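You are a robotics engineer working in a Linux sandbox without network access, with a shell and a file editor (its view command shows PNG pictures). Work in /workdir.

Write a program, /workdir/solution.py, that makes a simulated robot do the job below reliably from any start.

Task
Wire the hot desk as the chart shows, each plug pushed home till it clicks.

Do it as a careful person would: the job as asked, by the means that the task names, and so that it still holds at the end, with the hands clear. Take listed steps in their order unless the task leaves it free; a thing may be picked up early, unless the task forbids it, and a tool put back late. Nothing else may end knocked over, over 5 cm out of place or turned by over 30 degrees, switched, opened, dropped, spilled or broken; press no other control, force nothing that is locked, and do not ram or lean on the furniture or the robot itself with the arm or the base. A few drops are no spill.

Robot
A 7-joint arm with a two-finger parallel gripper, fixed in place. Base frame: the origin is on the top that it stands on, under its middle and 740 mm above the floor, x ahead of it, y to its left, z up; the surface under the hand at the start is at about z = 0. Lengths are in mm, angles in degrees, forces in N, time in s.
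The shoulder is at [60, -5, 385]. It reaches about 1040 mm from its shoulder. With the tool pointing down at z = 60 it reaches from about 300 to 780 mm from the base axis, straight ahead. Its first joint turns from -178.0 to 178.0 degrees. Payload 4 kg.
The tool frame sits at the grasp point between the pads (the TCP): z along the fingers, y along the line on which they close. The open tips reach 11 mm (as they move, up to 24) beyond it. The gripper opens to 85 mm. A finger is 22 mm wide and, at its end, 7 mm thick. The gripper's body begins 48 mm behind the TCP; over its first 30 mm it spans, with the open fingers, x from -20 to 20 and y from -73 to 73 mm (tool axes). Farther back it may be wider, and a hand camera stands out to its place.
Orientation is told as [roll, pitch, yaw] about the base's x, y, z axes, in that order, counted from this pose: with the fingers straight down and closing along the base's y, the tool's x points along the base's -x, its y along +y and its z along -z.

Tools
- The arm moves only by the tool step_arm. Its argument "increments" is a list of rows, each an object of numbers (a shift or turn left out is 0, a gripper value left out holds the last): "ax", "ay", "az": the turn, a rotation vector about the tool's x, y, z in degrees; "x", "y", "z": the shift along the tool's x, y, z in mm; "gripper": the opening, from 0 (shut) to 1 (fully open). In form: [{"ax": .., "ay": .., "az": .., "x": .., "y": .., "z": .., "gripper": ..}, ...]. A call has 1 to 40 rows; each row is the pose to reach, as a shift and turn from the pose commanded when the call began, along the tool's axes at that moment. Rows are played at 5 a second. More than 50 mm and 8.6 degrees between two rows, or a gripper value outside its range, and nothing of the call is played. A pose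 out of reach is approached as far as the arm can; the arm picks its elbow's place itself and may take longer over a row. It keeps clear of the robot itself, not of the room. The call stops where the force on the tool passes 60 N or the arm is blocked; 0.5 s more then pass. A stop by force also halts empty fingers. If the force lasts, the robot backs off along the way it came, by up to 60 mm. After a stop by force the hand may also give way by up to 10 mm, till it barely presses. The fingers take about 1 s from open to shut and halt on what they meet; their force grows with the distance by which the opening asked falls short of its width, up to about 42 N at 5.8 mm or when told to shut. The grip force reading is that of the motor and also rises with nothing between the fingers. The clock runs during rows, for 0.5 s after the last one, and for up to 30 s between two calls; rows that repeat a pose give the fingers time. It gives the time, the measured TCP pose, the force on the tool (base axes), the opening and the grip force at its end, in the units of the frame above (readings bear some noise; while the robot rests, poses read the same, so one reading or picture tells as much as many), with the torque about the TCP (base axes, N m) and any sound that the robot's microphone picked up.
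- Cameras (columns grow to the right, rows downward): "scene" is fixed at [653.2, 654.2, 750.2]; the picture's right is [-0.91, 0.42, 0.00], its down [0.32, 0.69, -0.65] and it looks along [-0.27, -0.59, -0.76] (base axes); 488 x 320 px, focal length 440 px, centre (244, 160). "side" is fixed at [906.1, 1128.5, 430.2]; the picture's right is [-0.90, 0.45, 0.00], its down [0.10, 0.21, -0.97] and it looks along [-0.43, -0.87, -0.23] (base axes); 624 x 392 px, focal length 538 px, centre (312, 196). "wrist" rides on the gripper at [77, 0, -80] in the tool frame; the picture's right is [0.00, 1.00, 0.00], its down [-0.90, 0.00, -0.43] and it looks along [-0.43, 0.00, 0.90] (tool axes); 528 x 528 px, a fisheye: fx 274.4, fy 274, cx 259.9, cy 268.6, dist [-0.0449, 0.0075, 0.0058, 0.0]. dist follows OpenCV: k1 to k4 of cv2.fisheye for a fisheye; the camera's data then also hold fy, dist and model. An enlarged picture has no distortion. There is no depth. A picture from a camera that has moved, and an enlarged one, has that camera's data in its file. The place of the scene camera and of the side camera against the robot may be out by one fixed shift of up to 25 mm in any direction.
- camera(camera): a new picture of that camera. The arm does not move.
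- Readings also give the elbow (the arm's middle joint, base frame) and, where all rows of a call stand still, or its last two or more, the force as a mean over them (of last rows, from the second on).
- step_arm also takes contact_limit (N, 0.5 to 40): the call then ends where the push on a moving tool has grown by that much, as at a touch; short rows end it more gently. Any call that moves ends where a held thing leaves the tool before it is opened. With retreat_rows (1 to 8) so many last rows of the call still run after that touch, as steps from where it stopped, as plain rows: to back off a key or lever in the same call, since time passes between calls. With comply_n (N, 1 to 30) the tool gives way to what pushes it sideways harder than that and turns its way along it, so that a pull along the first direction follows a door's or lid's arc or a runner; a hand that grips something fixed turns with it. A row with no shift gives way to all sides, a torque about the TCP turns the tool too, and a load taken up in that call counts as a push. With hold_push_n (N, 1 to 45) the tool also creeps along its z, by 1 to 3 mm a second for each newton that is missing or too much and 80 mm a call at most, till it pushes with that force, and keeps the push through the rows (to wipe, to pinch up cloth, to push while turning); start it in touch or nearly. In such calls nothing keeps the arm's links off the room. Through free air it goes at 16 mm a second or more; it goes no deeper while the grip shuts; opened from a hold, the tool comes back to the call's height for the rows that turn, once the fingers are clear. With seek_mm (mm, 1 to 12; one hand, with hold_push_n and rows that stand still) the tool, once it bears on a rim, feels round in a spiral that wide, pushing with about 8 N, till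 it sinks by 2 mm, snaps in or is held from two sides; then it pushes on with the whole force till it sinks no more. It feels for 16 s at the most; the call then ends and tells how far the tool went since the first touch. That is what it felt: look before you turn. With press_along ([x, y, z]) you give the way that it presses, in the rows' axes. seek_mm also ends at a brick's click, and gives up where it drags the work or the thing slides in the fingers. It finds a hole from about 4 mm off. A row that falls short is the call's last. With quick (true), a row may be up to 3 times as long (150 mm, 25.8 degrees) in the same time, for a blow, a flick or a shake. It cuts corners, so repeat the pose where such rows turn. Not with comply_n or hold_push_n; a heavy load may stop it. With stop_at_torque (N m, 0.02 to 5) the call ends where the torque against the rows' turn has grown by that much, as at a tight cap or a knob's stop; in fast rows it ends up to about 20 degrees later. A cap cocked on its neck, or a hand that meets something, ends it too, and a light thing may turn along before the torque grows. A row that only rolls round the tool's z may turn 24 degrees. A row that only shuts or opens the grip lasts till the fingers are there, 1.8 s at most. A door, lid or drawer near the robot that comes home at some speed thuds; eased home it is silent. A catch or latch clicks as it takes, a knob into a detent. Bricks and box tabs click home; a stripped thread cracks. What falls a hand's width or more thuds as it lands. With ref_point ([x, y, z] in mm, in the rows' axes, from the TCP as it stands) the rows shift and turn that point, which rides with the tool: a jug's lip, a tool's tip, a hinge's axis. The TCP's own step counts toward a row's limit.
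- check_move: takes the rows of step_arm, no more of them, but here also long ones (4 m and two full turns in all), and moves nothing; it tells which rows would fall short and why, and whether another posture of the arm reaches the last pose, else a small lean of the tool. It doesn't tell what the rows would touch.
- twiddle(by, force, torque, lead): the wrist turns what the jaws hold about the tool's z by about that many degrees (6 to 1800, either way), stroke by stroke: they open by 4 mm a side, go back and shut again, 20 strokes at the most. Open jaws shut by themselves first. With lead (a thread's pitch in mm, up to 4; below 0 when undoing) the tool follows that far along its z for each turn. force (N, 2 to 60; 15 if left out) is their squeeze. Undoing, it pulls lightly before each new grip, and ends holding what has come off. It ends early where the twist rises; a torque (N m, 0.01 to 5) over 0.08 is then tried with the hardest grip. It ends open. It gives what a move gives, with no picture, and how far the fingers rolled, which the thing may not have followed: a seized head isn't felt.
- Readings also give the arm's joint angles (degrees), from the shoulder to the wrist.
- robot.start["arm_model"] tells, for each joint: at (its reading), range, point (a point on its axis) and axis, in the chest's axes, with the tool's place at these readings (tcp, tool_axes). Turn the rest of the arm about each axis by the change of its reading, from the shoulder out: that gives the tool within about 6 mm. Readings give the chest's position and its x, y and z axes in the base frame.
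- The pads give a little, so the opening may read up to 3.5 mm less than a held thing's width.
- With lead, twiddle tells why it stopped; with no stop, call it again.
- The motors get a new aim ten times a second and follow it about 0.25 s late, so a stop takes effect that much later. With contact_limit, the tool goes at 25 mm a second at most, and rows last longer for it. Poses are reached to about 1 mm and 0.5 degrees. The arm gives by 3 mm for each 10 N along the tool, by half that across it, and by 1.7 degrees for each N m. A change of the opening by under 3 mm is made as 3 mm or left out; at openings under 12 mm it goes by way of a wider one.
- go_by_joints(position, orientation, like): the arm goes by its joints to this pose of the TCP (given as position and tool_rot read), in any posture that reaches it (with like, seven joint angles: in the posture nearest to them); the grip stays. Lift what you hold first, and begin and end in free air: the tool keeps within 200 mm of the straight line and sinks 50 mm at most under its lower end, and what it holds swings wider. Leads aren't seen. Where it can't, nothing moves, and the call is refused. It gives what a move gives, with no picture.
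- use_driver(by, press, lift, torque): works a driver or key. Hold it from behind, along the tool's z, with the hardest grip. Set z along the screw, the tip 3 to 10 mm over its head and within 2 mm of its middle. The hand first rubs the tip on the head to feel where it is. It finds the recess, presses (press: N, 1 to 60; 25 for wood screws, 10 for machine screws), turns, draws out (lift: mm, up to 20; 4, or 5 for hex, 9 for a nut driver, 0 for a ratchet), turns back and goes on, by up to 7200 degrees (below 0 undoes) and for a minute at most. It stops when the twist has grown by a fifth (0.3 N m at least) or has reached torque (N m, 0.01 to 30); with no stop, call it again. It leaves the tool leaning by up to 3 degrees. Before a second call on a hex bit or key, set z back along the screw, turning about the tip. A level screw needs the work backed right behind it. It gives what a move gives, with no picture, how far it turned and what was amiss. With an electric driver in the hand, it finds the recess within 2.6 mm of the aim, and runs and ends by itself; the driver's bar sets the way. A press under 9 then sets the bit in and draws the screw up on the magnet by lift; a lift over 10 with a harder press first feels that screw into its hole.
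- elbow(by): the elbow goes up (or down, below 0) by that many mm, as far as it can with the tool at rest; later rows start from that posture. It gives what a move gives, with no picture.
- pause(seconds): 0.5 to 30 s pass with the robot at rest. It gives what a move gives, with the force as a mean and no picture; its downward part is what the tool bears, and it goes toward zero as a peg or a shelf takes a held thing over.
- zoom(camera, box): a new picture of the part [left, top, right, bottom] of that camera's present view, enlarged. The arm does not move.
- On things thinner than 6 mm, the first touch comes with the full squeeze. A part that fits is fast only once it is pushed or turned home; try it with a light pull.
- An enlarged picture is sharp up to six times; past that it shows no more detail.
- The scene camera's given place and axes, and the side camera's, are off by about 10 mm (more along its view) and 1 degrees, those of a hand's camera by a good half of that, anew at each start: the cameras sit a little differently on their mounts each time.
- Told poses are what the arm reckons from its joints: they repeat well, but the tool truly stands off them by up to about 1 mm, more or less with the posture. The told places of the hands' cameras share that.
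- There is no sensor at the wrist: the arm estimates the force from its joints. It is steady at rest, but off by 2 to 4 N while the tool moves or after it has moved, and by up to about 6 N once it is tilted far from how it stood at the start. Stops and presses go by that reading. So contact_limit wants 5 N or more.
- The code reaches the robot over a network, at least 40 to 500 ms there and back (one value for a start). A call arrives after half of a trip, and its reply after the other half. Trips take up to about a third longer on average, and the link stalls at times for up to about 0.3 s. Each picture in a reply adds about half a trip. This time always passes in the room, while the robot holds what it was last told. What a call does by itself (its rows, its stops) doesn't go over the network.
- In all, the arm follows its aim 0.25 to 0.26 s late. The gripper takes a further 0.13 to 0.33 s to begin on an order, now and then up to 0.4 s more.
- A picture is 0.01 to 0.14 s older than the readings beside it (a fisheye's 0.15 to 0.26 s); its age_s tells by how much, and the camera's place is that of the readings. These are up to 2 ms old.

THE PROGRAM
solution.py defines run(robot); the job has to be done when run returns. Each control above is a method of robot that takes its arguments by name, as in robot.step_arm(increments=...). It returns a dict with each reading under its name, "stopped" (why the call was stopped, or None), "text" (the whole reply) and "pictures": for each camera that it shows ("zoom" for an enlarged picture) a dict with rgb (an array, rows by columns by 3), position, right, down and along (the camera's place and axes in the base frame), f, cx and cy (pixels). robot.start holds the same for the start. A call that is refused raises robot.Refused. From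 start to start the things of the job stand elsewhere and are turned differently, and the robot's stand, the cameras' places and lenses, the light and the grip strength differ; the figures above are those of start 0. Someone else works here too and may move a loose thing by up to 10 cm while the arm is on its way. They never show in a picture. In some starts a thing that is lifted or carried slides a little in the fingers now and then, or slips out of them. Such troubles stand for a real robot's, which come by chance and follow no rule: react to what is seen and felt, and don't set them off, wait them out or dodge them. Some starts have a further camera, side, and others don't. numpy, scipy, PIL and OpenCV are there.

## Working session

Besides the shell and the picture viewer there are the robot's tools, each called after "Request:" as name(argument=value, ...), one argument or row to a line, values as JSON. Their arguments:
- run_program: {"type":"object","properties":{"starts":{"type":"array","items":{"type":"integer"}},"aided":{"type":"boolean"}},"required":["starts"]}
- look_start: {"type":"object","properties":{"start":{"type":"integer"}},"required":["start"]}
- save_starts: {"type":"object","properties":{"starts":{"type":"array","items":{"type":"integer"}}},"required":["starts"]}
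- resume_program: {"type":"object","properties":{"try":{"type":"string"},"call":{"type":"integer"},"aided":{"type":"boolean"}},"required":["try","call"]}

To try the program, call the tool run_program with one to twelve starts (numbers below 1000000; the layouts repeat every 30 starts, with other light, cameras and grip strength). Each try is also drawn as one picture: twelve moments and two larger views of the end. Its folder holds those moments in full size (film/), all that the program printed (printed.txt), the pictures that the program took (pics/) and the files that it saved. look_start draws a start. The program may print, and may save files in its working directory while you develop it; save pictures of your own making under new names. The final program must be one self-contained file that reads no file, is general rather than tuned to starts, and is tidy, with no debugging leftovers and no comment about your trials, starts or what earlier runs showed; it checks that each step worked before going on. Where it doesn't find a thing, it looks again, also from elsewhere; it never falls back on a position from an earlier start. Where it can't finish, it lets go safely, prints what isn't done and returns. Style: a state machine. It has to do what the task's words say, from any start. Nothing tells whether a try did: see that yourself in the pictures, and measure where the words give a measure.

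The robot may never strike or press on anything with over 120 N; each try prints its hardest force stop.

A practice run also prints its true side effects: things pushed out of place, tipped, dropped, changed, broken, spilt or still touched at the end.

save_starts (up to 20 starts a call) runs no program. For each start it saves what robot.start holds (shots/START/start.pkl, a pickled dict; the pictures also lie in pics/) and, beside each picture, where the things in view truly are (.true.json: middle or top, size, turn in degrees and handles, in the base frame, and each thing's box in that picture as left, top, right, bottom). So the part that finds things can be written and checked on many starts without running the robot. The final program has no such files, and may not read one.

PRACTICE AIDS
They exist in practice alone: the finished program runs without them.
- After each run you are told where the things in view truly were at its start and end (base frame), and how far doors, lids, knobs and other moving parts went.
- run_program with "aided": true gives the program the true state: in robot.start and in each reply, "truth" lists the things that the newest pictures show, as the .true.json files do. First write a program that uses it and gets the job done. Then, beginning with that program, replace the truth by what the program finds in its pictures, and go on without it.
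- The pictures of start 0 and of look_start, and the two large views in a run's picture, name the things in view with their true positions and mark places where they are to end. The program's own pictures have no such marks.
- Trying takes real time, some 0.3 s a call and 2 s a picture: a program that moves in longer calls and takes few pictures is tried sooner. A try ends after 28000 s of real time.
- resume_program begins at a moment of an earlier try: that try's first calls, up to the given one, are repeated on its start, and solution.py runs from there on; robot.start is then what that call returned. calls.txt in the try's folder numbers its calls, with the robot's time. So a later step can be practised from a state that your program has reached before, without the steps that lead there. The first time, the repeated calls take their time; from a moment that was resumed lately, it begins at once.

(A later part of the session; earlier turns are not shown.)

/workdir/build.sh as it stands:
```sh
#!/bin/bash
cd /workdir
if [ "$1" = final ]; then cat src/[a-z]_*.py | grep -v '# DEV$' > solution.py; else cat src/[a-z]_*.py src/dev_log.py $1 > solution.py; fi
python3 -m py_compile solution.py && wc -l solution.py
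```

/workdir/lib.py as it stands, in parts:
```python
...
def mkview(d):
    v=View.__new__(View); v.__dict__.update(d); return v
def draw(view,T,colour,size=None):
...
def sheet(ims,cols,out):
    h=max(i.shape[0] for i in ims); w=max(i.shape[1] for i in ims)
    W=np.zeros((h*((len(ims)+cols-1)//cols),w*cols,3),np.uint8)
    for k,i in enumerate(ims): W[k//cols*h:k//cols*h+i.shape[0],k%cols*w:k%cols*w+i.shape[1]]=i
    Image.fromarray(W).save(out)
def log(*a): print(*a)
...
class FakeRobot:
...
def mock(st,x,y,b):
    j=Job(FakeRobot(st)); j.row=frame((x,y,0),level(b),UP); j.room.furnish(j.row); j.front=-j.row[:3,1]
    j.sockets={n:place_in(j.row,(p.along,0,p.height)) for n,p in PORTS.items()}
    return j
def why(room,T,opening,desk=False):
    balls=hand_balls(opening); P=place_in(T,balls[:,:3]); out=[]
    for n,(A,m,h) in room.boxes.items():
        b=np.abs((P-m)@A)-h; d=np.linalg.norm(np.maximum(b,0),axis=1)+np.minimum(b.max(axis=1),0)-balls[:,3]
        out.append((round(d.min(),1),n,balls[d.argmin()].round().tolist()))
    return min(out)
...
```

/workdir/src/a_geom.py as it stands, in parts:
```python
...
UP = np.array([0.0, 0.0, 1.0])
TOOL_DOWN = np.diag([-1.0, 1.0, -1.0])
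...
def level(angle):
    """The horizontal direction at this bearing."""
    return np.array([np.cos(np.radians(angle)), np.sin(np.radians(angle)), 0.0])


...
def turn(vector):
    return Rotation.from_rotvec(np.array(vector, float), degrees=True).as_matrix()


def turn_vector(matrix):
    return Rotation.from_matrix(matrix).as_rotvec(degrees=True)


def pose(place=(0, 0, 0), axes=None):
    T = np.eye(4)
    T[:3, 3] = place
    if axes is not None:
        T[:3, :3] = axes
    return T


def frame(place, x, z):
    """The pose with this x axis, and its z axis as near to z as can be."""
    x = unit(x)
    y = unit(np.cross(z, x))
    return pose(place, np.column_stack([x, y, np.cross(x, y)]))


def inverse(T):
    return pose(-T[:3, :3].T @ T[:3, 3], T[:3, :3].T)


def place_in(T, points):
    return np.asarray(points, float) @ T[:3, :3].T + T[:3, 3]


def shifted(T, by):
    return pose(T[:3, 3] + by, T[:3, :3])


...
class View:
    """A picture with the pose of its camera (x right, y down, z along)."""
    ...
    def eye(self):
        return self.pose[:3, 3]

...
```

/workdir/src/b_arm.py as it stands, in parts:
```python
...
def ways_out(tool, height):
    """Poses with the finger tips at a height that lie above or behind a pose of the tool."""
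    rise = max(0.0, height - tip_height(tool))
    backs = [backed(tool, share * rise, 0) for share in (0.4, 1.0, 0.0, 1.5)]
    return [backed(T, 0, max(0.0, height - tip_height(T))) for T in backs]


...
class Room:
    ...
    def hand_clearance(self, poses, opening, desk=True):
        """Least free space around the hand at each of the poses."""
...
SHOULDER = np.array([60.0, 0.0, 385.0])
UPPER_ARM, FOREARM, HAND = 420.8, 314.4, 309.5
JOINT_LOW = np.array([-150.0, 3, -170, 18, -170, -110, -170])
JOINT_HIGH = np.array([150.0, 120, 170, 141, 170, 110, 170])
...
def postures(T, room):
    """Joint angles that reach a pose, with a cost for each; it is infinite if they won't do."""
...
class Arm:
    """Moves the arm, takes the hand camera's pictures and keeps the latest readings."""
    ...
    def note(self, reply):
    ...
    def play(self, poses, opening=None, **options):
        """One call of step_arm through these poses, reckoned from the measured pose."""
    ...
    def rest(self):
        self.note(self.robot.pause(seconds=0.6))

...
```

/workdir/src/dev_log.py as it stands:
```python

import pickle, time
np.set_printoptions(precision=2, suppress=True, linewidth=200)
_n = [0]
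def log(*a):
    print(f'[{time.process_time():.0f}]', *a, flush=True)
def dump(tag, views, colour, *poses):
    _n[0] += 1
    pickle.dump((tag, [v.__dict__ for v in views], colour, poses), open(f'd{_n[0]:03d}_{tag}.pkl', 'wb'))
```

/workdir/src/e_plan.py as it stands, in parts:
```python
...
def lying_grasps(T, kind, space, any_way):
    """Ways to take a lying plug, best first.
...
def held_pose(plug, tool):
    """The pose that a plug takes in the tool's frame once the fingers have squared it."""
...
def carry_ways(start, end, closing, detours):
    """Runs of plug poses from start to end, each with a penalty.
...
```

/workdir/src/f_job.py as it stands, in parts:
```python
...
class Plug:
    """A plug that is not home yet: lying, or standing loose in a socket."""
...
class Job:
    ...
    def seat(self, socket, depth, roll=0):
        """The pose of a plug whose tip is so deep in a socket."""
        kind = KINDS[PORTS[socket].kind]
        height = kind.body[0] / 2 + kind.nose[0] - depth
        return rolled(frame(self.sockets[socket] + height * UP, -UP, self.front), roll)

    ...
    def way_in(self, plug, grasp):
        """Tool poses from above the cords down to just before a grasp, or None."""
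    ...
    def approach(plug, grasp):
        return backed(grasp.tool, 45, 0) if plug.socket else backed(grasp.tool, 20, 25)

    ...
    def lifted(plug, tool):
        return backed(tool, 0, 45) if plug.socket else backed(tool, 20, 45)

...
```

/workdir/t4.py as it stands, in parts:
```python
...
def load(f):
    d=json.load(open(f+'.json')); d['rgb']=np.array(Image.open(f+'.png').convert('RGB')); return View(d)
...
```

Request:
run_program(
  starts=[0,21],
)

```text
start 0: the program ran to its end; ended at 386 s after 194 calls; force stops 0; side effects: yellow lead b is still touched; yellow lead is still touched; picture: runs/013_start0/film.png
truly, at the start (base frame, mm): blue lead middle [346.0, 177.0, 4.0]; blue plug middle [464.0, 339.0, 7.0], turned -42.0 degrees; blue plug middle [229.0, 15.0, 7.0], turned 138.0 degrees; white lead middle [369.0, 186.0, 2.0]; white plug middle [540.0, 286.0, 5.0], turned -54.0 degrees; white plug middle [202.0, 82.0, 5.0], turned 132.0 degrees; yellow lead middle [311.0, -13.0, 3.0]; yellow plug middle [416.0, 160.0, 7.0], turned -31.0 degrees; yellow plug middle [207.0, -187.0, 7.0], turned 149.0 degrees; black lead middle [469.0, 100.0, 3.0]; black plug middle [598.0, 254.0, 6.0], turned -40.0 degrees; black plug middle [340.0, -54.0, 6.0], turned 140.0 degrees; wiring chart middle [678.0, -80.0, 140.0], turned -137.0 degrees; thumb nut middle [728.0, 424.0, 7.0], turned 45.0 degrees; corner brush middle [677.0, 476.0, 11.0], turned 45.0 degrees
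truly, at the end (base frame, mm): blue lead middle [346.0, 178.0, 4.0]; blue plug middle [465.0, 340.0, 7.0], turned -42.0 degrees; blue plug middle [229.0, 15.0, 7.0], turned 138.0 degrees; white lead middle [368.0, 189.0, 2.0]; white plug middle [542.0, 288.0, 5.0], turned -61.0 degrees; white plug middle [202.0, 82.0, 5.0], turned 132.0 degrees; yellow lead middle [422.0, -62.0, 70.0]; yellow plug middle [452.0, 109.0, 9.0], turned -8.0 degrees; yellow plug middle [350.0, -124.0, 48.0], turned 45.0 degrees; black lead middle [557.0, 96.0, 63.0]; black plug middle [654.0, 181.0, 46.0], turned 43.0 degrees; black plug middle [407.0, 2.0, 6.0], turned 131.0 degrees; wiring chart middle [678.0, -80.0, 140.0], turned -137.0 degrees
se black [565.1  100.79   9.25]
[5]   no plan False yellow [ 208.2  -184.23    9.25]
[5]   no plan True black [565.1  100.79   9.25]
[5]   no plan False yellow [413.88 159.05   9.25]
[7] > inspect
[7]   inspect yellow 0.9 [ 207.09 -184.48    7.02] pitch/roll [ 0.74 -0.15] [[20.0, 20.0], [20.0, 20.0]]
[9]   plan yellow (None, False) tool z [ 0.73  0.39 -0.56] [  14.   73.   -9.  136. -103.  -52.  -38.]
[9] > take
[9]   last look 0.94 [ 0.53 -0.   -0.44] [ 0.86 -0.07 -0.  ]
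[9]   shut 15.2 15.0 [0.24 0.95 3.02]
[9]   hold 15.2 0.67 [ 1.82 -0.78 -1.19] [ 0.36  4.1  -1.49]
[9] > carry
[9]   hold 15.2 0.61 [ 1.94 -1.19 -1.32] [2.12 4.02 0.51]
[9] > lay_down
[9] > release
[9] > survey
[10]   spot yellow 0.98 [ 566. -110.] 8 0.01
[10]   spot yellow 0.97 [ 194. -156.] 150 0.1
[10]   spot blue 0.97 [  98. -248.] -172 0.04
[10]   spot blue 0.96 [ 490. -184.] 0 0.06
[10]   spot white 0.91 [ 464. -252.] -8 0.01
[10]   spot black 0.91 [376. -50.] 0 0.0
[10]   spot white 0.89 [  74. -156.] 172 0.02
[10] > choose
[10]   no plan False black [405.11   3.5    9.25]
[10] > inspect
[11]   inspect yellow 0.88 [228.23 -89.08   6.55] pitch/roll [0.37 0.19] [[20.0, 20.0], [20.0, 20.0]]
[11]   plan yellow ('panel PHONE', False) tool z [ 0.82  0.07 -0.57] [ -5.  74. -34. 115.  54.  76. 152.]
[11] > take
[11]   last look 0.92 [ 0.29  0.12 -0.33] [-0.11 -0.16 -0.06]
[11]   shut 14.9 15.0 [1.58 0.14 3.34]
[11]   hold 14.9 0.67 [ 0.45 -1.09 -0.97] [ 0.31  3.78 -0.44]
[11] > carry
[12]   hold 14.9 0.67 [ 0.4  -0.71 -0.25] [-0.36  3.44  0.19]
[12] > insert
[12]   push panel PHONE 8.1 [] [ 0.3  -0.58] : it sank and bears again, or is held from two sides;
[12] > release
[15] > inspect
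[15]   inspect yellow 0.87 [459.75 -13.9   57.97] pitch/roll [-87.49  -0.26] [[20.0, 20.0], [20.0, 20.0]]
[19]   plan yellow ('phone LINE', True) tool z [ 0.5   0.04 -0.87] [14. 54. -0. 88. 19. 64. 18.]
[19] > take
[19]   last look 0.88 [0.32 2.35 0.48] [-0.15 -1.61  5.34]
[19]   shut 13.3 13.0 [1.63 0.22 3.66]
[19]   hold 12.7 0.82 [-1.24  0.11  0.71] [  0.21  -0.33 -10.1 ]
[19] > carry
[19]   hold 13.3 0.81 [-1.08 -0.03  0.75] [ 0.1  -0.1  -9.69]
[19] > insert
[19]   push phone LINE 7.7 [] [ 3.96 -1.31] : it sank and bears again, or is held from two sides;
insert: the yellow plug did not go into phone LINE
[19] > recover
Not done: blue lead at panel DATA, blue lead at dock DATA, white lead at dock USB, white lead at light USB, yellow lead at panel PHONE, yellow lead at phone LINE, black lead at panel POWER

start 21: the program ran to its end; ended at 218 s after 107 calls; force stops 0; side effects: yellow lead b is still touched; yellow lead is still touched; picture: runs/013_start21/film.png
truly, at the start (base frame, mm): blue lead middle [567.0, 210.0, 3.0]; blue plug middle [366.0, 188.0, 7.0], turned 96.0 degrees; blue plug middle [768.0, 232.0, 7.0], turned -84.0 degrees; white lead middle [434.0, 268.0, 3.0]; white plug middle [242.0, 324.0, 5.0], turned 74.0 degrees; white plug middle [626.0, 212.0, 6.0], turned -107.0 degrees; yellow lead middle [663.0, 290.0, 3.0]; yellow plug middle [461.0, 304.0, 8.0], turned 85.0 degrees; yellow plug middle [866.0, 286.0, 7.0], turned -90.0 degrees; black lead middle [566.0, 295.0, 3.0]; black plug middle [368.0, 267.0, 7.0], turned 102.0 degrees; black plug middle [765.0, 318.0, 6.0], turned -83.0 degrees
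truly, at the end (base frame, mm): blue lead middle [567.0, 210.0, 3.0]; blue plug middle [366.0, 188.0, 7.0], turned 96.0 degrees; blue plug middle [768.0, 232.0, 7.0], turned -84.0 degrees; white lead middle [434.0, 268.0, 3.0]; white plug middle [242.0, 324.0, 5.0], turned 74.0 degrees; white plug middle [626.0, 212.0, 6.0], turned -107.0 degrees; yellow lead middle [703.0, 401.0, 81.0]; yellow plug middle [556.0, 325.0, 11.0], turned 108.0 degrees; yellow plug middle [790.0, 385.0, 48.0], turned 180.0 degrees; black lead middle [566.0, 295.0, 3.0]; black plug middle [368.0, 266.0, 7.0], turned 101.0 degrees; black plug middle [765.0, 318.0, 6.0], turned -82.0 degrees; wiring chart middle [460.0, 568.0, 140.0], turned 0.0 degrees
[1] > find_devices
[2] row 0.8761341 [282.05 387.24   0.  ] -1.0000000000000029 [ 20.9  13.9 -14.1  86.3   7.1  76.2 -43.8]
[2] > measure_sockets
[2] cal 150 9
[2] cal 380 5
[2] cal 380 4
[2] cal 150 5
[2] miss 0.048815823964485625 0.13591413776692424 row [286.1  384.47   1.16] 0.009984695806355633
[2] > survey
[3]   spot yellow 1.0 [ 578. -100.] 0 0.03
[3]   spot blue 0.99 [ 482. -154.] 8 0.08
[3]   spot blue 0.98 [  82. -198.] -173 0.07
[3]   spot yellow 0.97 [180. -82.] 172 0.16
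[3]   spot black 0.96 [  82. -120.] -165 0.01
[3]   spot black 0.96 [478. -68.] 8 0.04
[3]   spot white 0.95 [-48. -60.] 165 0.01
[3]   spot white 0.95 [ 342. -174.] -15 0.2
[3] > choose
[4] > inspect
[4]   inspect yellow 0.87 [864.58 285.19   7.43] pitch/roll [0.31 1.41] [[2.5, 20.0], [20.0, 20.0]]
[4]   plan yellow ('panel SPARE', False) tool z [ 0.82 -0.   -0.57] [  22.   76.  -15.   69.  124.   36. -132.]
[4] > take
[5]   last look 0.92 [ 0.25  0.33 -0.46] [-0.65 -0.12  0.16]
[5]   shut 15.0 15.0 [ 0.62 -0.23  2.69]
[5]   hold 15.0 0.7 [ 0.32 -0.69 -0.83] [0.84 4.3  0.34]
[5] > carry
[5]   hold 15.0 0.72 [-1.06  0.61 -0.97] [1.55 3.97 1.22]
[5] > insert
[5]   push panel SPARE 8.6 [] [-1.19 -0.29] : it sank and bears again, or is held from two sides;
[5] > release
[5] > inspect
[5]   inspect yellow 0.87 [685.94 385.97  58.97] pitch/roll [-89.1    0.09] [[20.0, 20.0], [20.0, 20.0]]
[6]   plan yellow ('phone LINE', True) tool z [ 0.5  -0.01 -0.87] [ 41.  59.  -0.  75.  43.  29. 105.]
[6] > take
[6]   last look 0.93 [-0.3   0.39  0.16] [ 0.2  -0.65  1.9 ]
[6]   shut 13.3 13.0 [-0.37  0.13  2.64]
[6]   hold 13.3 0.77 [-1.02  1.03 -0.4 ] [-0.68 -0.5  -5.96]
[6] > carry
[6]   hold 13.3 0.8 [ 0.46  1.12 -0.14] [-0.8  -0.12 -8.99]
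[6] > insert
[6]   push phone LINE 7.0 [] [ 1.26 -0.46] 
insert: the yellow plug did not go into phone LINE
[6] > recover
Not done: blue lead at panel DATA, blue lead at dock DATA, white lead at dock USB, white lead at light USB, yellow lead at panel PHONE, yellow lead at phone LINE, black lead at panel POWER, black lead at dock POWER
```

```bash
cd /workdir && grep -v spot runs/013_start0/printed.txt | sed -n 9,28p | cut -c1-170; cat > show.py <<'E'
from lib import *
ims=[]
for f in sys.argv[3:]:
    tag,vs,c,poses=pickle.load(open(f,'rb'))
    for d in vs:
        im=draw(mkview(d),poses[0],c,int(sys.argv[2])); cv2.putText(im,f[-26:-4],(2,12),0,.45,(255,0,0)); ims.append(im)
sheet(ims,int(sys.argv[1]),'v/c.png')
E
ls runs/013_start21/*.pkl; python3 show.py 4 396 runs/013_start21/d00[3-8]*.pkl runs/013_start0/d00[34]*.pkl
```

```text
[2] > survey
[3] > choose
[3]   no plan False yellow [ 206.78 -182.81    9.25]
[3]   no plan False yellow [413.88 159.05   9.25]
[3] > inspect
[3]   inspect black 0.89 [597.62 254.49   5.9 ] pitch/roll [-0.21 -0.8 ] [[20.0, 20.0], [20.0, 20.0]]
[3]   plan black ('dock POWER', True) tool z [-0.81 -0.07 -0.58] [  34.   76.   38.  119. -141.   84.  154.]
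[3] > take
[3]   last look 0.92 [ 0.64 -0.01 -0.35] [-0.14 -0.    0.08]
[3]   shut 12.1 12.0 [-0.33 -1.8  -0.89]
[3]   hold 12.1 0.82 [ 0.41  0.44 -0.96] [-1.71  2.46  0.3 ]
[3] > carry
[4]   hold 12.1 0.81 [-0.24 -0.69 -0.86] [ 1.1   4.91 -0.3 ]
[4] > insert
[4]   push dock POWER 10.6 ['snap'] [-0.31 -0.64] : it sank and bears again, or is held from two sides;
[4] > release
[4] > survey
[5] > choose
[5]   no plan False black [565.1  100.79   9.25]
[5]   no plan False yellow [ 208.2  -184.23    9.25]
runs/013_start21/d001_inspect.pkl
runs/013_start21/d002_last.pkl
runs/013_start21/d003_hold.pkl
runs/013_start21/d004_hold.pkl
runs/013_start21/d005_inspect.pkl
runs/013_start21/d006_last.pkl
runs/013_start21/d007_hold.pkl
runs/013_start21/d008_hold.pkl
```

View /workdir/v/c.png

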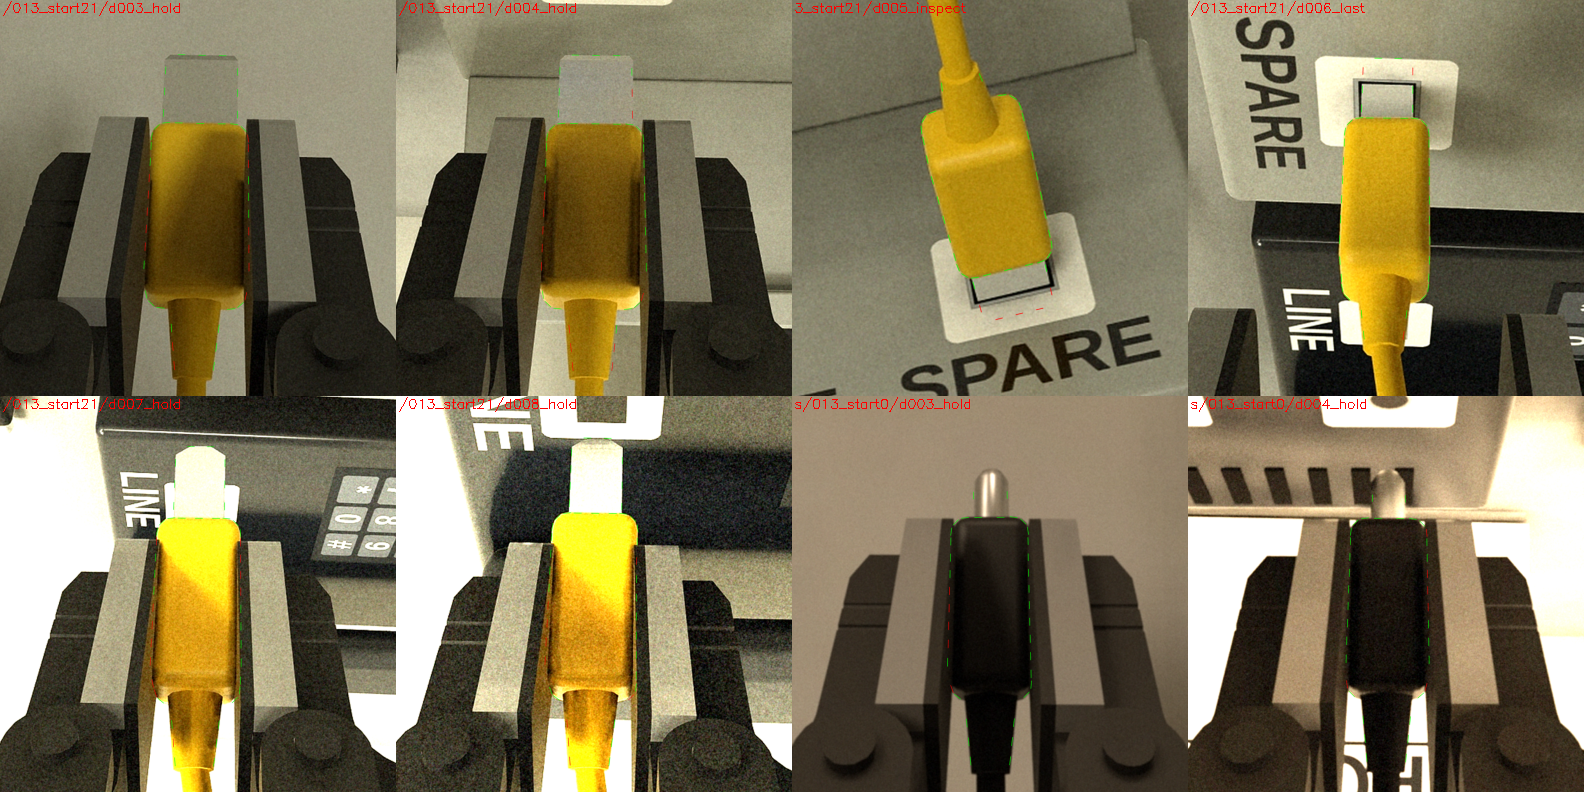

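```bash
cd /workdir && cat > t5.py <<'E'
from lib import *
for run in ('013_start21','013_start0'):
  prev=None
  for f in sorted(glob.glob(f'runs/{run}/d*hold.pkl')):
    tag,vs,c,poses=pickle.load(open(f,'rb')); v=mkview(vs[0])
    M=inverse(v.hand)@v.told; H=inverse(v.hand)@poses[1]
    g=cv2.GaussianBlur(v.rgb.mean(axis=2).astype(np.float32),(0,0),1); g=np.log(g+10); g=np.hypot(cv2.Sobel(g,-1,1,0),cv2.Sobel(g,-1,0,1))
    sh=[]
    if prev is not None:
        for box in ((200,420,60,170),(200,420,360,470),(150,230,215,315),(360,440,215,315)):
            m=cv2.matchTemplate(g[box[0]-20:box[1]+20,box[2]-20:box[3]+20],prev[box[0]:box[1],box[2]:box[3]],cv2.TM_CCOEFF_NORMED); sh.append(tuple(int(i)-20 for i in cv2.minMaxLoc(m)[3]))
    prev=g
    print(f[-13:],M[:3,3],turn_vector(M[:3,:3]),v.focal[0].round(),H[:3,3],sh)
E
python3 t5.py
```

```text
d003_hold.pkl [ 77.63   0.13 -79.68] [-19.96 -19.93  88.38] 1162.0 [-7.9   0.   25.32] []
d004_hold.pkl [ 76.64  -1.08 -80.51] [-19.91 -20.    88.39] 1162.0 [-7.9   0.   25.32] [(1, 0), (0, 0), (0, 1), (1, 0)]
d007_hold.pkl [ 75.58  -0.05 -79.91] [-19.95 -20.02  88.43] 1083.0 [ 0.59 -0.   18.28] [(20, 20), (-19, 20), (3, -11), (0, 7)]
d008_hold.pkl [ 75.87  -0.46 -80.19] [-20.03 -20.01  88.39] 1083.0 [ 0.59  0.   18.28] [(0, 0), (0, 0), (1, -11), (0, -12)]
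d003_hold.pkl [ 77.45  -0.57 -79.84] [-20.05 -20.05  88.4 ] 1081.0 [-6.17  0.   23.75] []
d004_hold.pkl [ 76.89   0.23 -80.73] [-19.95 -19.93  88.36] 1081.0 [-6.17  0.   23.75] [(0, 1), (0, 1), (0, 0), (0, 0)]
d007_hold.pkl [ 76.96   0.33 -80.79] [-19.97 -19.93  88.4 ] 1082.0 [-5.31 -0.   23.89] [(-17, 7), (16, 7), (15, -18), (-2, -16)]
d008_hold.pkl [ 76.96   0.69 -80.82] [-19.89 -19.96  88.34] 1082.0 [-5.31  0.   23.89] [(0, 0), (0, 0), (-1, -2), (1, 0)]
d011_hold.pkl [ 76.94   0.74 -80.57] [-19.99 -19.99  88.36] 1077.0 [-5.49  0.   23.3 ] [(1, -5), (-1, -5), (0, -5), (1, 13)]
d012_hold.pkl [ 77.36   0.55 -80.79] [-19.95 -20.03  88.39] 1077.0 [-5.49  0.   23.3 ] [(0, 0), (0, 0), (-2, 1), (0, -18)]
d015_hold.pkl [ 77.12  -1.01 -80.59] [-20.05 -20.06  88.36] 1032.0 [ 0.54  0.   19.38] [(17, 19), (-14, 19), (8, 1), (-2, -9)]
d016_hold.pkl [ 77.24  -0.95 -80.48] [-20.01 -20.07  88.43] 1032.0 [ 0.54  0.   19.38] [(0, 0), (0, 0), (0, 0), (0, 0)]
```

```bash
cd /workdir && cat > src/dev_x.py <<'E'
def run(robot):
    arm=Arm(robot); T0=arm.pose.copy()
    print('mount',arm.mount[:3,3])
    def show(tag,cmd):
        v=View(robot.camera(camera='wrist')['pictures']['wrist'])
        C=v.told@inverse(arm.mount)
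        print(tag,'read-cmd',arm.pose[:3,3]-cmd[:3,3],turn_vector(cmd[:3,:3].T@arm.pose[:3,:3]),'cam-cmd',C[:3,3]-cmd[:3,3],turn_vector(cmd[:3,:3].T@C[:3,:3]))
    cmd=T0
    def rel(d):
        nonlocal cmd
        arm.note(robot.step_arm(increments=[dict(x=d[0],y=d[1],z=d[2])]*2)); cmd=cmd@pose(d)
    for d in ((10,0,0),(-10,0,0),(0,0,2),(0,0,-2),(0,40,0),(0,-40,0)):
        rel(d); show('step',cmd)
        if d[0]: arm.rest(); show('rest',cmd); arm.note(robot.pause(seconds=3)); show('rest',cmd)
    for d in ((50,0,0),(0,0,0),(-100,-200,0),(0,0,0)):
        cmd=shifted(T0,np.array(d)); ang=Rotation.from_matrix(cmd[:3,:3]@TOOL_DOWN).as_euler('xyz',degrees=True)
        arm.note(robot.go_by_joints(position=cmd[:3,3].tolist(),orientation=ang.tolist(),like=arm.joints.tolist())); show('gbj',cmd)
    rel((0,0,0)); show('null',cmd)
    print(robot.pause(seconds=1)['text'])
E
./build.sh src/dev_x.py
```

```text
1536 solution.py
```

Request:
run_program(
  starts=[21],
)

```text
start 21: the program ran to its end; ended at 35 s after 31 calls; force stops 0; side effects: none; picture: runs/014_start21/film.png
truly, at the start (base frame, mm): blue lead middle [567.0, 210.0, 3.0]; blue plug middle [366.0, 188.0, 7.0], turned 96.0 degrees; blue plug middle [768.0, 232.0, 7.0], turned -84.0 degrees; white lead middle [434.0, 268.0, 3.0]; white plug middle [242.0, 324.0, 5.0], turned 74.0 degrees; white plug middle [626.0, 212.0, 6.0], turned -107.0 degrees; yellow lead middle [663.0, 290.0, 3.0]; yellow plug middle [461.0, 304.0, 8.0], turned 85.0 degrees; yellow plug middle [866.0, 286.0, 7.0], turned -90.0 degrees; black lead middle [566.0, 295.0, 3.0]; black plug middle [368.0, 267.0, 7.0], turned 102.0 degrees; black plug middle [765.0, 318.0, 6.0], turned -83.0 degrees
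truly, at the end (base frame, mm): blue lead middle [567.0, 210.0, 3.0]; blue plug middle [366.0, 188.0, 7.0], turned 96.0 degrees; blue plug middle [768.0, 232.0, 7.0], turned -84.0 degrees; white lead middle [434.0, 268.0, 3.0]; white plug middle [242.0, 324.0, 5.0], turned 74.0 degrees; white plug middle [626.0, 212.0, 6.0], turned -107.0 degrees; yellow lead middle [663.0, 290.0, 3.0]; yellow plug middle [461.0, 304.0, 8.0], turned 85.0 degrees; yellow plug middle [866.0, 286.0, 7.0], turned -90.0 degrees; black lead middle [566.0, 295.0, 3.0]; black plug middle [368.0, 267.0, 7.0], turned 102.0 degrees; black plug middle [765.0, 318.0, 6.0], turned -83.0 degrees
mount [ 75.9   -0.57 -80.8 ]
step read-cmd [-0.    0.58  0.  ] [-0.1 -0.  -0. ] cam-cmd [0.22 0.79 0.02] [ 0.   -0.02 -0.01]
rest read-cmd [ 0.1   0.48 -0.1 ] [-0.1 -0.  -0. ] cam-cmd [ 0.09  0.79 -0.11] [-0.    0.01 -0.  ]
rest read-cmd [ 0.1   0.48 -0.1 ] [-0.1 -0.  -0. ] cam-cmd [ 0.09  0.79 -0.11] [-0.    0.01 -0.01]
step read-cmd [-0.3  0.2  0. ] [ 0.   0.1 -0.1] cam-cmd [-0.41  0.6  -0.41] [-0.02  0.01  0.02]
rest read-cmd [-0.2  0.2  0. ] [0. 0. 0.] cam-cmd [-0.41  0.7  -0.31] [-0.01  0.01  0.01]
rest read-cmd [-0.2  0.2  0. ] [0. 0. 0.] cam-cmd [-0.41  0.7  -0.31] [-0.01  0.01  0.01]
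step read-cmd [-0.1  0.2 -0.4] [-0.1  0.1 -0. ] cam-cmd [-0.01  0.49 -0.51] [0.   0.01 0.01]
step read-cmd [ 0.2  0.1 -0.2] [0. 0. 0.] cam-cmd [ 0.03  0.63 -0.37] [-0.01 -0.02 -0.02]
step read-cmd [-0.17  0.   -0.33] [0. 0. 0.] cam-cmd [-0.25  0.2  -0.61] [-0.02 -0.01  0.02]
step read-cmd [ 0.  -0.8 -0.1] [-0.1  0.1 -0. ] cam-cmd [-0.03 -0.15 -0.52] [0.01 0.02 0.02]
gbj read-cmd [ 0.1 -0.1 -0.2] [-0.   0.1 -0. ] cam-cmd [ 0.13  0.14 -0.27] [ 0.01 -0.02  0.04]
gbj read-cmd [ 0.   0.2 -0.1] [-0.1 -0.1  0. ] cam-cmd [ 0.03  0.09 -0.57] [-0.   -0.02  0.01]
gbj read-cmd [-0.3  0.   0.2] [-0.2 -0.   0. ] cam-cmd [ 0.01 -0.16 -0.29] [-0.04 -0.01  0.01]
gbj read-cmd [-0.2  0.   0.2] [-0.   0.1 -0. ] cam-cmd [-0.29  0.19 -0.09] [ 0.01 -0.01  0.  ]
null read-cmd [-0.3 -0.1  0. ] [-0.1  0.1 -0. ] cam-cmd [-0.29  0.1  -0.19] [-0.   -0.01  0.  ]
time_s: 35.3
position: [511.6, -181.8, 275.1]
tool_rot: [0.0, 0.1, -0.1]
force: [0.4, -0.5, -0.3]
mean force: [0.24, -0.42, -0.24]
ft_torque: [0.0, -0.05, 0.04]
gripper_width: 85.0
grip_force: 0.1
joint angles: [2.7, 34.7, 39.7, 90.8, -24.0, 63.3, -137.1]
elbow: [303.0, 4.1, 728.2]
chest position: [0.0, 0.1, 384.6]
chest axes: [[1.0, 0.0, 0.0], [0.0, 1.0, 0.0], [0.0, 0.0, 1.0]]
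```

```bash
cd /workdir && cat > t5.py <<'E'
from lib import *
for run in ('013_start21','013_start0'):
  A=[];B=[]
  for f in sorted(glob.glob(f'runs/{run}/d*.pkl')):
    tag,vs,c,poses=pickle.load(open(f,'rb'))
    for d in vs:
        v=mkview(d); A.append(np.hstack([v.hand[:3,:3],np.eye(3)])); B.append(v.told[:3,3]-v.hand[:3,3])
  A=np.vstack(A);B=np.concatenate(B); x=np.linalg.lstsq(A,B,rcond=None)[0]; print(x,(A@x-B).std(),len(B)//3)
  x=np.linalg.lstsq(A[:,:3],B,rcond=None)[0]; print(x,(A[:,:3]@x-B).std())
M=np.array([Arm(FakeRobot(s)).mount[:3,3] for s in range(30)]); print(M.mean(0),M.std(0),M.min(0),M.max(0))
E
python3 t5.py
```

```text
[ 76.89   0.02 -80.06   0.94  -0.13   0.45] 0.16204424392905353 9
[ 76.98   0.1  -80.02] 0.4618330524304547
[ 76.96  -0.01 -80.07  -0.26   0.79   0.46] 0.1698842508435177 19
[ 77.2    0.06 -80.58] 0.4583866296134921
[ 76.77  -0.07 -80.5 ] [0.61 0.76 0.19] [ 75.9   -1.33 -80.8 ] [ 78.1   1.1 -80.2]
```

```bash
cd /workdir && tail -5 runs/013_start21/calls.txt | cut -c1-200; tail -3 runs/013_start0/calls.txt | cut -c1-100; cat > src/dev_x.py <<'E'
def run(robot):
    arm=Arm.__new__(Arm); arm.robot=robot; arm.sounds=[]; arm.note(robot.start); T0=arm.pose.copy()
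    tip=place_in(T0,(10,0,36))
    def show(tag,r):
        t=[(x['centre'],x.get('tilt'),x['yaw']) for x in robot.camera(camera='wrist').get('truth',[]) if x['name']=='yellow plug' and x['centre'][2]>25]
        print(tag,(arm.pose[:3,3]-T0[:3,3]),turn_vector(T0[:3,:3].T@arm.pose[:3,:3]),'F',arm.force@arm.pose[:3,:3],'M',np.array(r['ft_torque'])@arm.pose[:3,:3],arm.sounds,str(arm.stopped)[:40],t)
    show('start',robot.start)
    def push(T,n=4): return arm.play([T]*n,hold_push_n=20,press_along=(-arm.pose[2,:3]).tolist())
    show('push',push(arm.pose,8))
    for d in (3,3,-3,-3,-3,-3,-3):
        P=pose((10,0,36))
        show(f'rock {d}',push(arm.pose@P@pose(axes=turn([0,d,0]))@inverse(P),6))
        if arm.sounds: break
E
./build.sh src/dev_x.py
```

```text
103 196.6 s zoom
104 198.1 s step_arm
105 199.3 s step_arm
106 200.5 s step_arm
107 218.3 s step_arm
192 377.7 s step_arm
193 379.0 s step_arm
194 386.1 s step_arm
1530 solution.py
```

Request:
resume_program(
  try="runs/013_start21",
  call=107,
  aided=true,
)

```text
start 21: the program ran to its end; ended at 232 s after 11 calls; force stops 0; side effects: yellow lead b is still touched; yellow lead is still touched; picture: runs/015_start21/film.png
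truly, at the start (base frame, mm): blue lead middle [567.0, 210.0, 3.0]; blue plug middle [366.0, 188.0, 7.0], turned 96.0 degrees; blue plug middle [768.0, 232.0, 7.0], turned -84.0 degrees; white lead middle [434.0, 268.0, 3.0]; white plug middle [242.0, 324.0, 5.0], turned 74.0 degrees; white plug middle [626.0, 212.0, 6.0], turned -107.0 degrees; yellow lead middle [663.0, 290.0, 3.0]; yellow plug middle [461.0, 304.0, 8.0], turned 85.0 degrees; yellow plug middle [866.0, 286.0, 7.0], turned -90.0 degrees; black lead middle [566.0, 295.0, 3.0]; black plug middle [368.0, 267.0, 7.0], turned 102.0 degrees; black plug middle [765.0, 318.0, 6.0], turned -83.0 degrees
truly, at the end (base frame, mm): blue lead middle [567.0, 210.0, 3.0]; blue plug middle [366.0, 188.0, 7.0], turned 96.0 degrees; blue plug middle [768.0, 232.0, 7.0], turned -84.0 degrees; white lead middle [434.0, 268.0, 3.0]; white plug middle [242.0, 324.0, 5.0], turned 74.0 degrees; white plug middle [626.0, 212.0, 6.0], turned -107.0 degrees; yellow lead middle [698.0, 401.0, 78.0]; yellow plug middle [553.0, 321.0, 11.0], turned 110.0 degrees; yellow plug middle [788.0, 385.0, 42.0], turned 180.0 degrees; black lead middle [566.0, 295.0, 3.0]; black plug middle [368.0, 266.0, 7.0], turned 101.0 degrees; black plug middle [765.0, 318.0, 6.0], turned -82.0 degrees; wiring chart middle [460.0, 568.0, 140.0], turned 0.0 degrees
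start [0. 0. 0.] [0. 0. 0.] F [-3.8   0.28 -8.49] M [ 0.12 -0.42 -0.24] [] None [([790.0, 385.0, 48.0], 7, 180.0)]
push [-0.1  0.5 -0.2] [ 0.3 -0.1  0. ] F [ -5.01 -10.47 -17.68] M [ 0.29 -0.29 -0.3 ] [] None [([790.0, 385.0, 47.0], 7, 180.0)]
rock 3 [1.7 0.7 0. ] [ 0.36  2.89 -0.34] F [ -3.15 -11.84 -20.83] M [ 0.3  -0.2  -0.17] [] None [([790.0, 386.0, 47.0], 8, 180.0)]
rock 3 [2.8 0.7 0. ] [ 0.27  5.79 -0.41] F [ -1.18 -11.29 -21.35] M [ 0.3  -0.34 -0.14] [] None [([790.0, 386.0, 47.0], 8, 180.0)]
rock -3 [ 1.1  0.6 -0.6] [ 0.22  3.39 -0.44] F [ -2.63 -10.41 -20.14] M [ 0.31  0.05 -0.23] [] None [([789.0, 386.0, 47.0], 6, 180.0)]
rock -3 [-0.7  0.3 -6.2] [-0.2   0.4  -0.18] F [ -4.29  -8.35 -16.75] M [ 0.46 -0.12 -0.2 ] ['snap'] None [([788.0, 385.0, 42.0], 3, 180.0)]
```

```bash
cd /workdir && grep -n -A8 '> survey' runs/013_start0/printed.txt | sed -n 10,20p | cut -c1-100; cat > t3.py <<'E'
from lib import *
j=mock(0,706.3,234.6,225.1)
p=Plug('yellow',frame((414,159,7),level(59),UP))
g=next(lying_grasps(p.pose,p.kind,p.space,False)); print(why(j.room,g.tool,g.opening),postures(g.tool,j.room)[1].min(),j.way_in(p,g) is not None)
def lim(T):
    q,c=postures(T,j.room); m=np.minimum(q-JOINT_LOW,JOINT_HIGH-q); i=m.min(axis=1).argmax(); return q[i].round(),int(np.isfinite(c).sum()),np.linalg.norm(T[:3,3]-HAND*T[:3,2]-SHOULDER).round()
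print(lim(g.tool))
b=j.approach(p,g)
for e in ways_out(b,150): print(lim(e),why(j.room,e,29))
hold=held_pose(p.pose,g.tool); end=j.seat('panel PHONE',-1.5); ab=pose((*end[:2,3],125),end[:3,:3])
print(lim(end@inverse(hold)),lim(ab@inverse(hold)))
for pen,P in list(carry_ways(j.lifted(p,g.tool)@hold,ab,hold[1,:3],[130*j.front,210*j.front]))[:12:2]:
    print([lim(T@inverse(hold))[1] for T in P],j.room.hand_clearance([T@inverse(hold) for T in P],16).min())
E
python3 t3.py
```

```text
--
33:[4] > survey
34-[5]   spot blue 0.98 [ 490. -184.] 0 0.07
35-[5]   spot yellow 0.97 [ 260. -154.] -165 0.03
36-[5]   spot blue 0.97 [  98. -246.] -172 0.07
37-[5]   spot yellow 0.96 [648. -56.] 15 0.01
38-[5]   spot black 0.92 [194.  -6.] -82 0.0
39-[5]   spot white 0.9 [ 464. -250.] 0 0.02
40-[5]   spot white 0.85 [  76. -156.] 172 0.02
41-[5] > choose
--
(np.float64(43.0), 'panel', [-14.0, 67.0, -68.0, 0.0]) 0.16441722838208953 False
(array([-69., 108., -54., 136., 158.,  30., -35.]), 50, np.float64(291.0))
(array([-72.,  77., -61., 148., 165.,  18., -66.]), 0, np.float64(226.0)) (np.float64(102.9), "arm's column", [0.0, 0.0, -310.0, 47.0])
(array([-91.,  90., -75., 147., 100.,  27.,   3.]), 0, np.float64(232.0)) (np.float64(101.8), "arm's column", [0.0, 0.0, -265.0, 47.0])
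(array([-68.,  87., -72., 148., -39., -30., 133.]), 0, np.float64(228.0)) (np.float64(110.7), "arm's column", [0.0, 0.0, -310.0, 47.0])
(array([-98.,  83., -69., 145.,  73.,  20.,  35.]), 0, np.float64(244.0)) (np.float64(101.7), "arm's column", [0.0, 0.0, -225.0, 47.0])
(array([-15.,  72., -58., 136., 109.,  89.,  13.]), 54, np.float64(293.0)) (array([ 14.,  41., -15., 137., 102.,  44.,  10.]), 58, np.float64(289.0))
[0, 0, 46, 44, 48, 50, 53, 54, 58, 59, 59, 60, 63, 65, 58] 59.84241520944092
[0, 0, 61, 65, 56, 63, 60, 56, 56, 60, 61, 64, 58] 59.84241520944092
[0, 49, 42, 44, 43, 39, 39, 39, 50, 54, 57, 59, 60, 62, 65, 58] -19.075505106266764
[0, 0, 47, 33, 46, 48, 53, 57, 59, 58, 59, 59, 63, 65, 58] 59.84241520944092
[0, 0, 61, 63, 58, 58, 61, 59, 56, 57, 57, 60, 61, 65, 58] 59.84241520944092
[0, 48, 49, 47, 46, 46, 47, 48, 52, 56, 57, 59, 61, 61, 65, 58] 38.841585875863814
```

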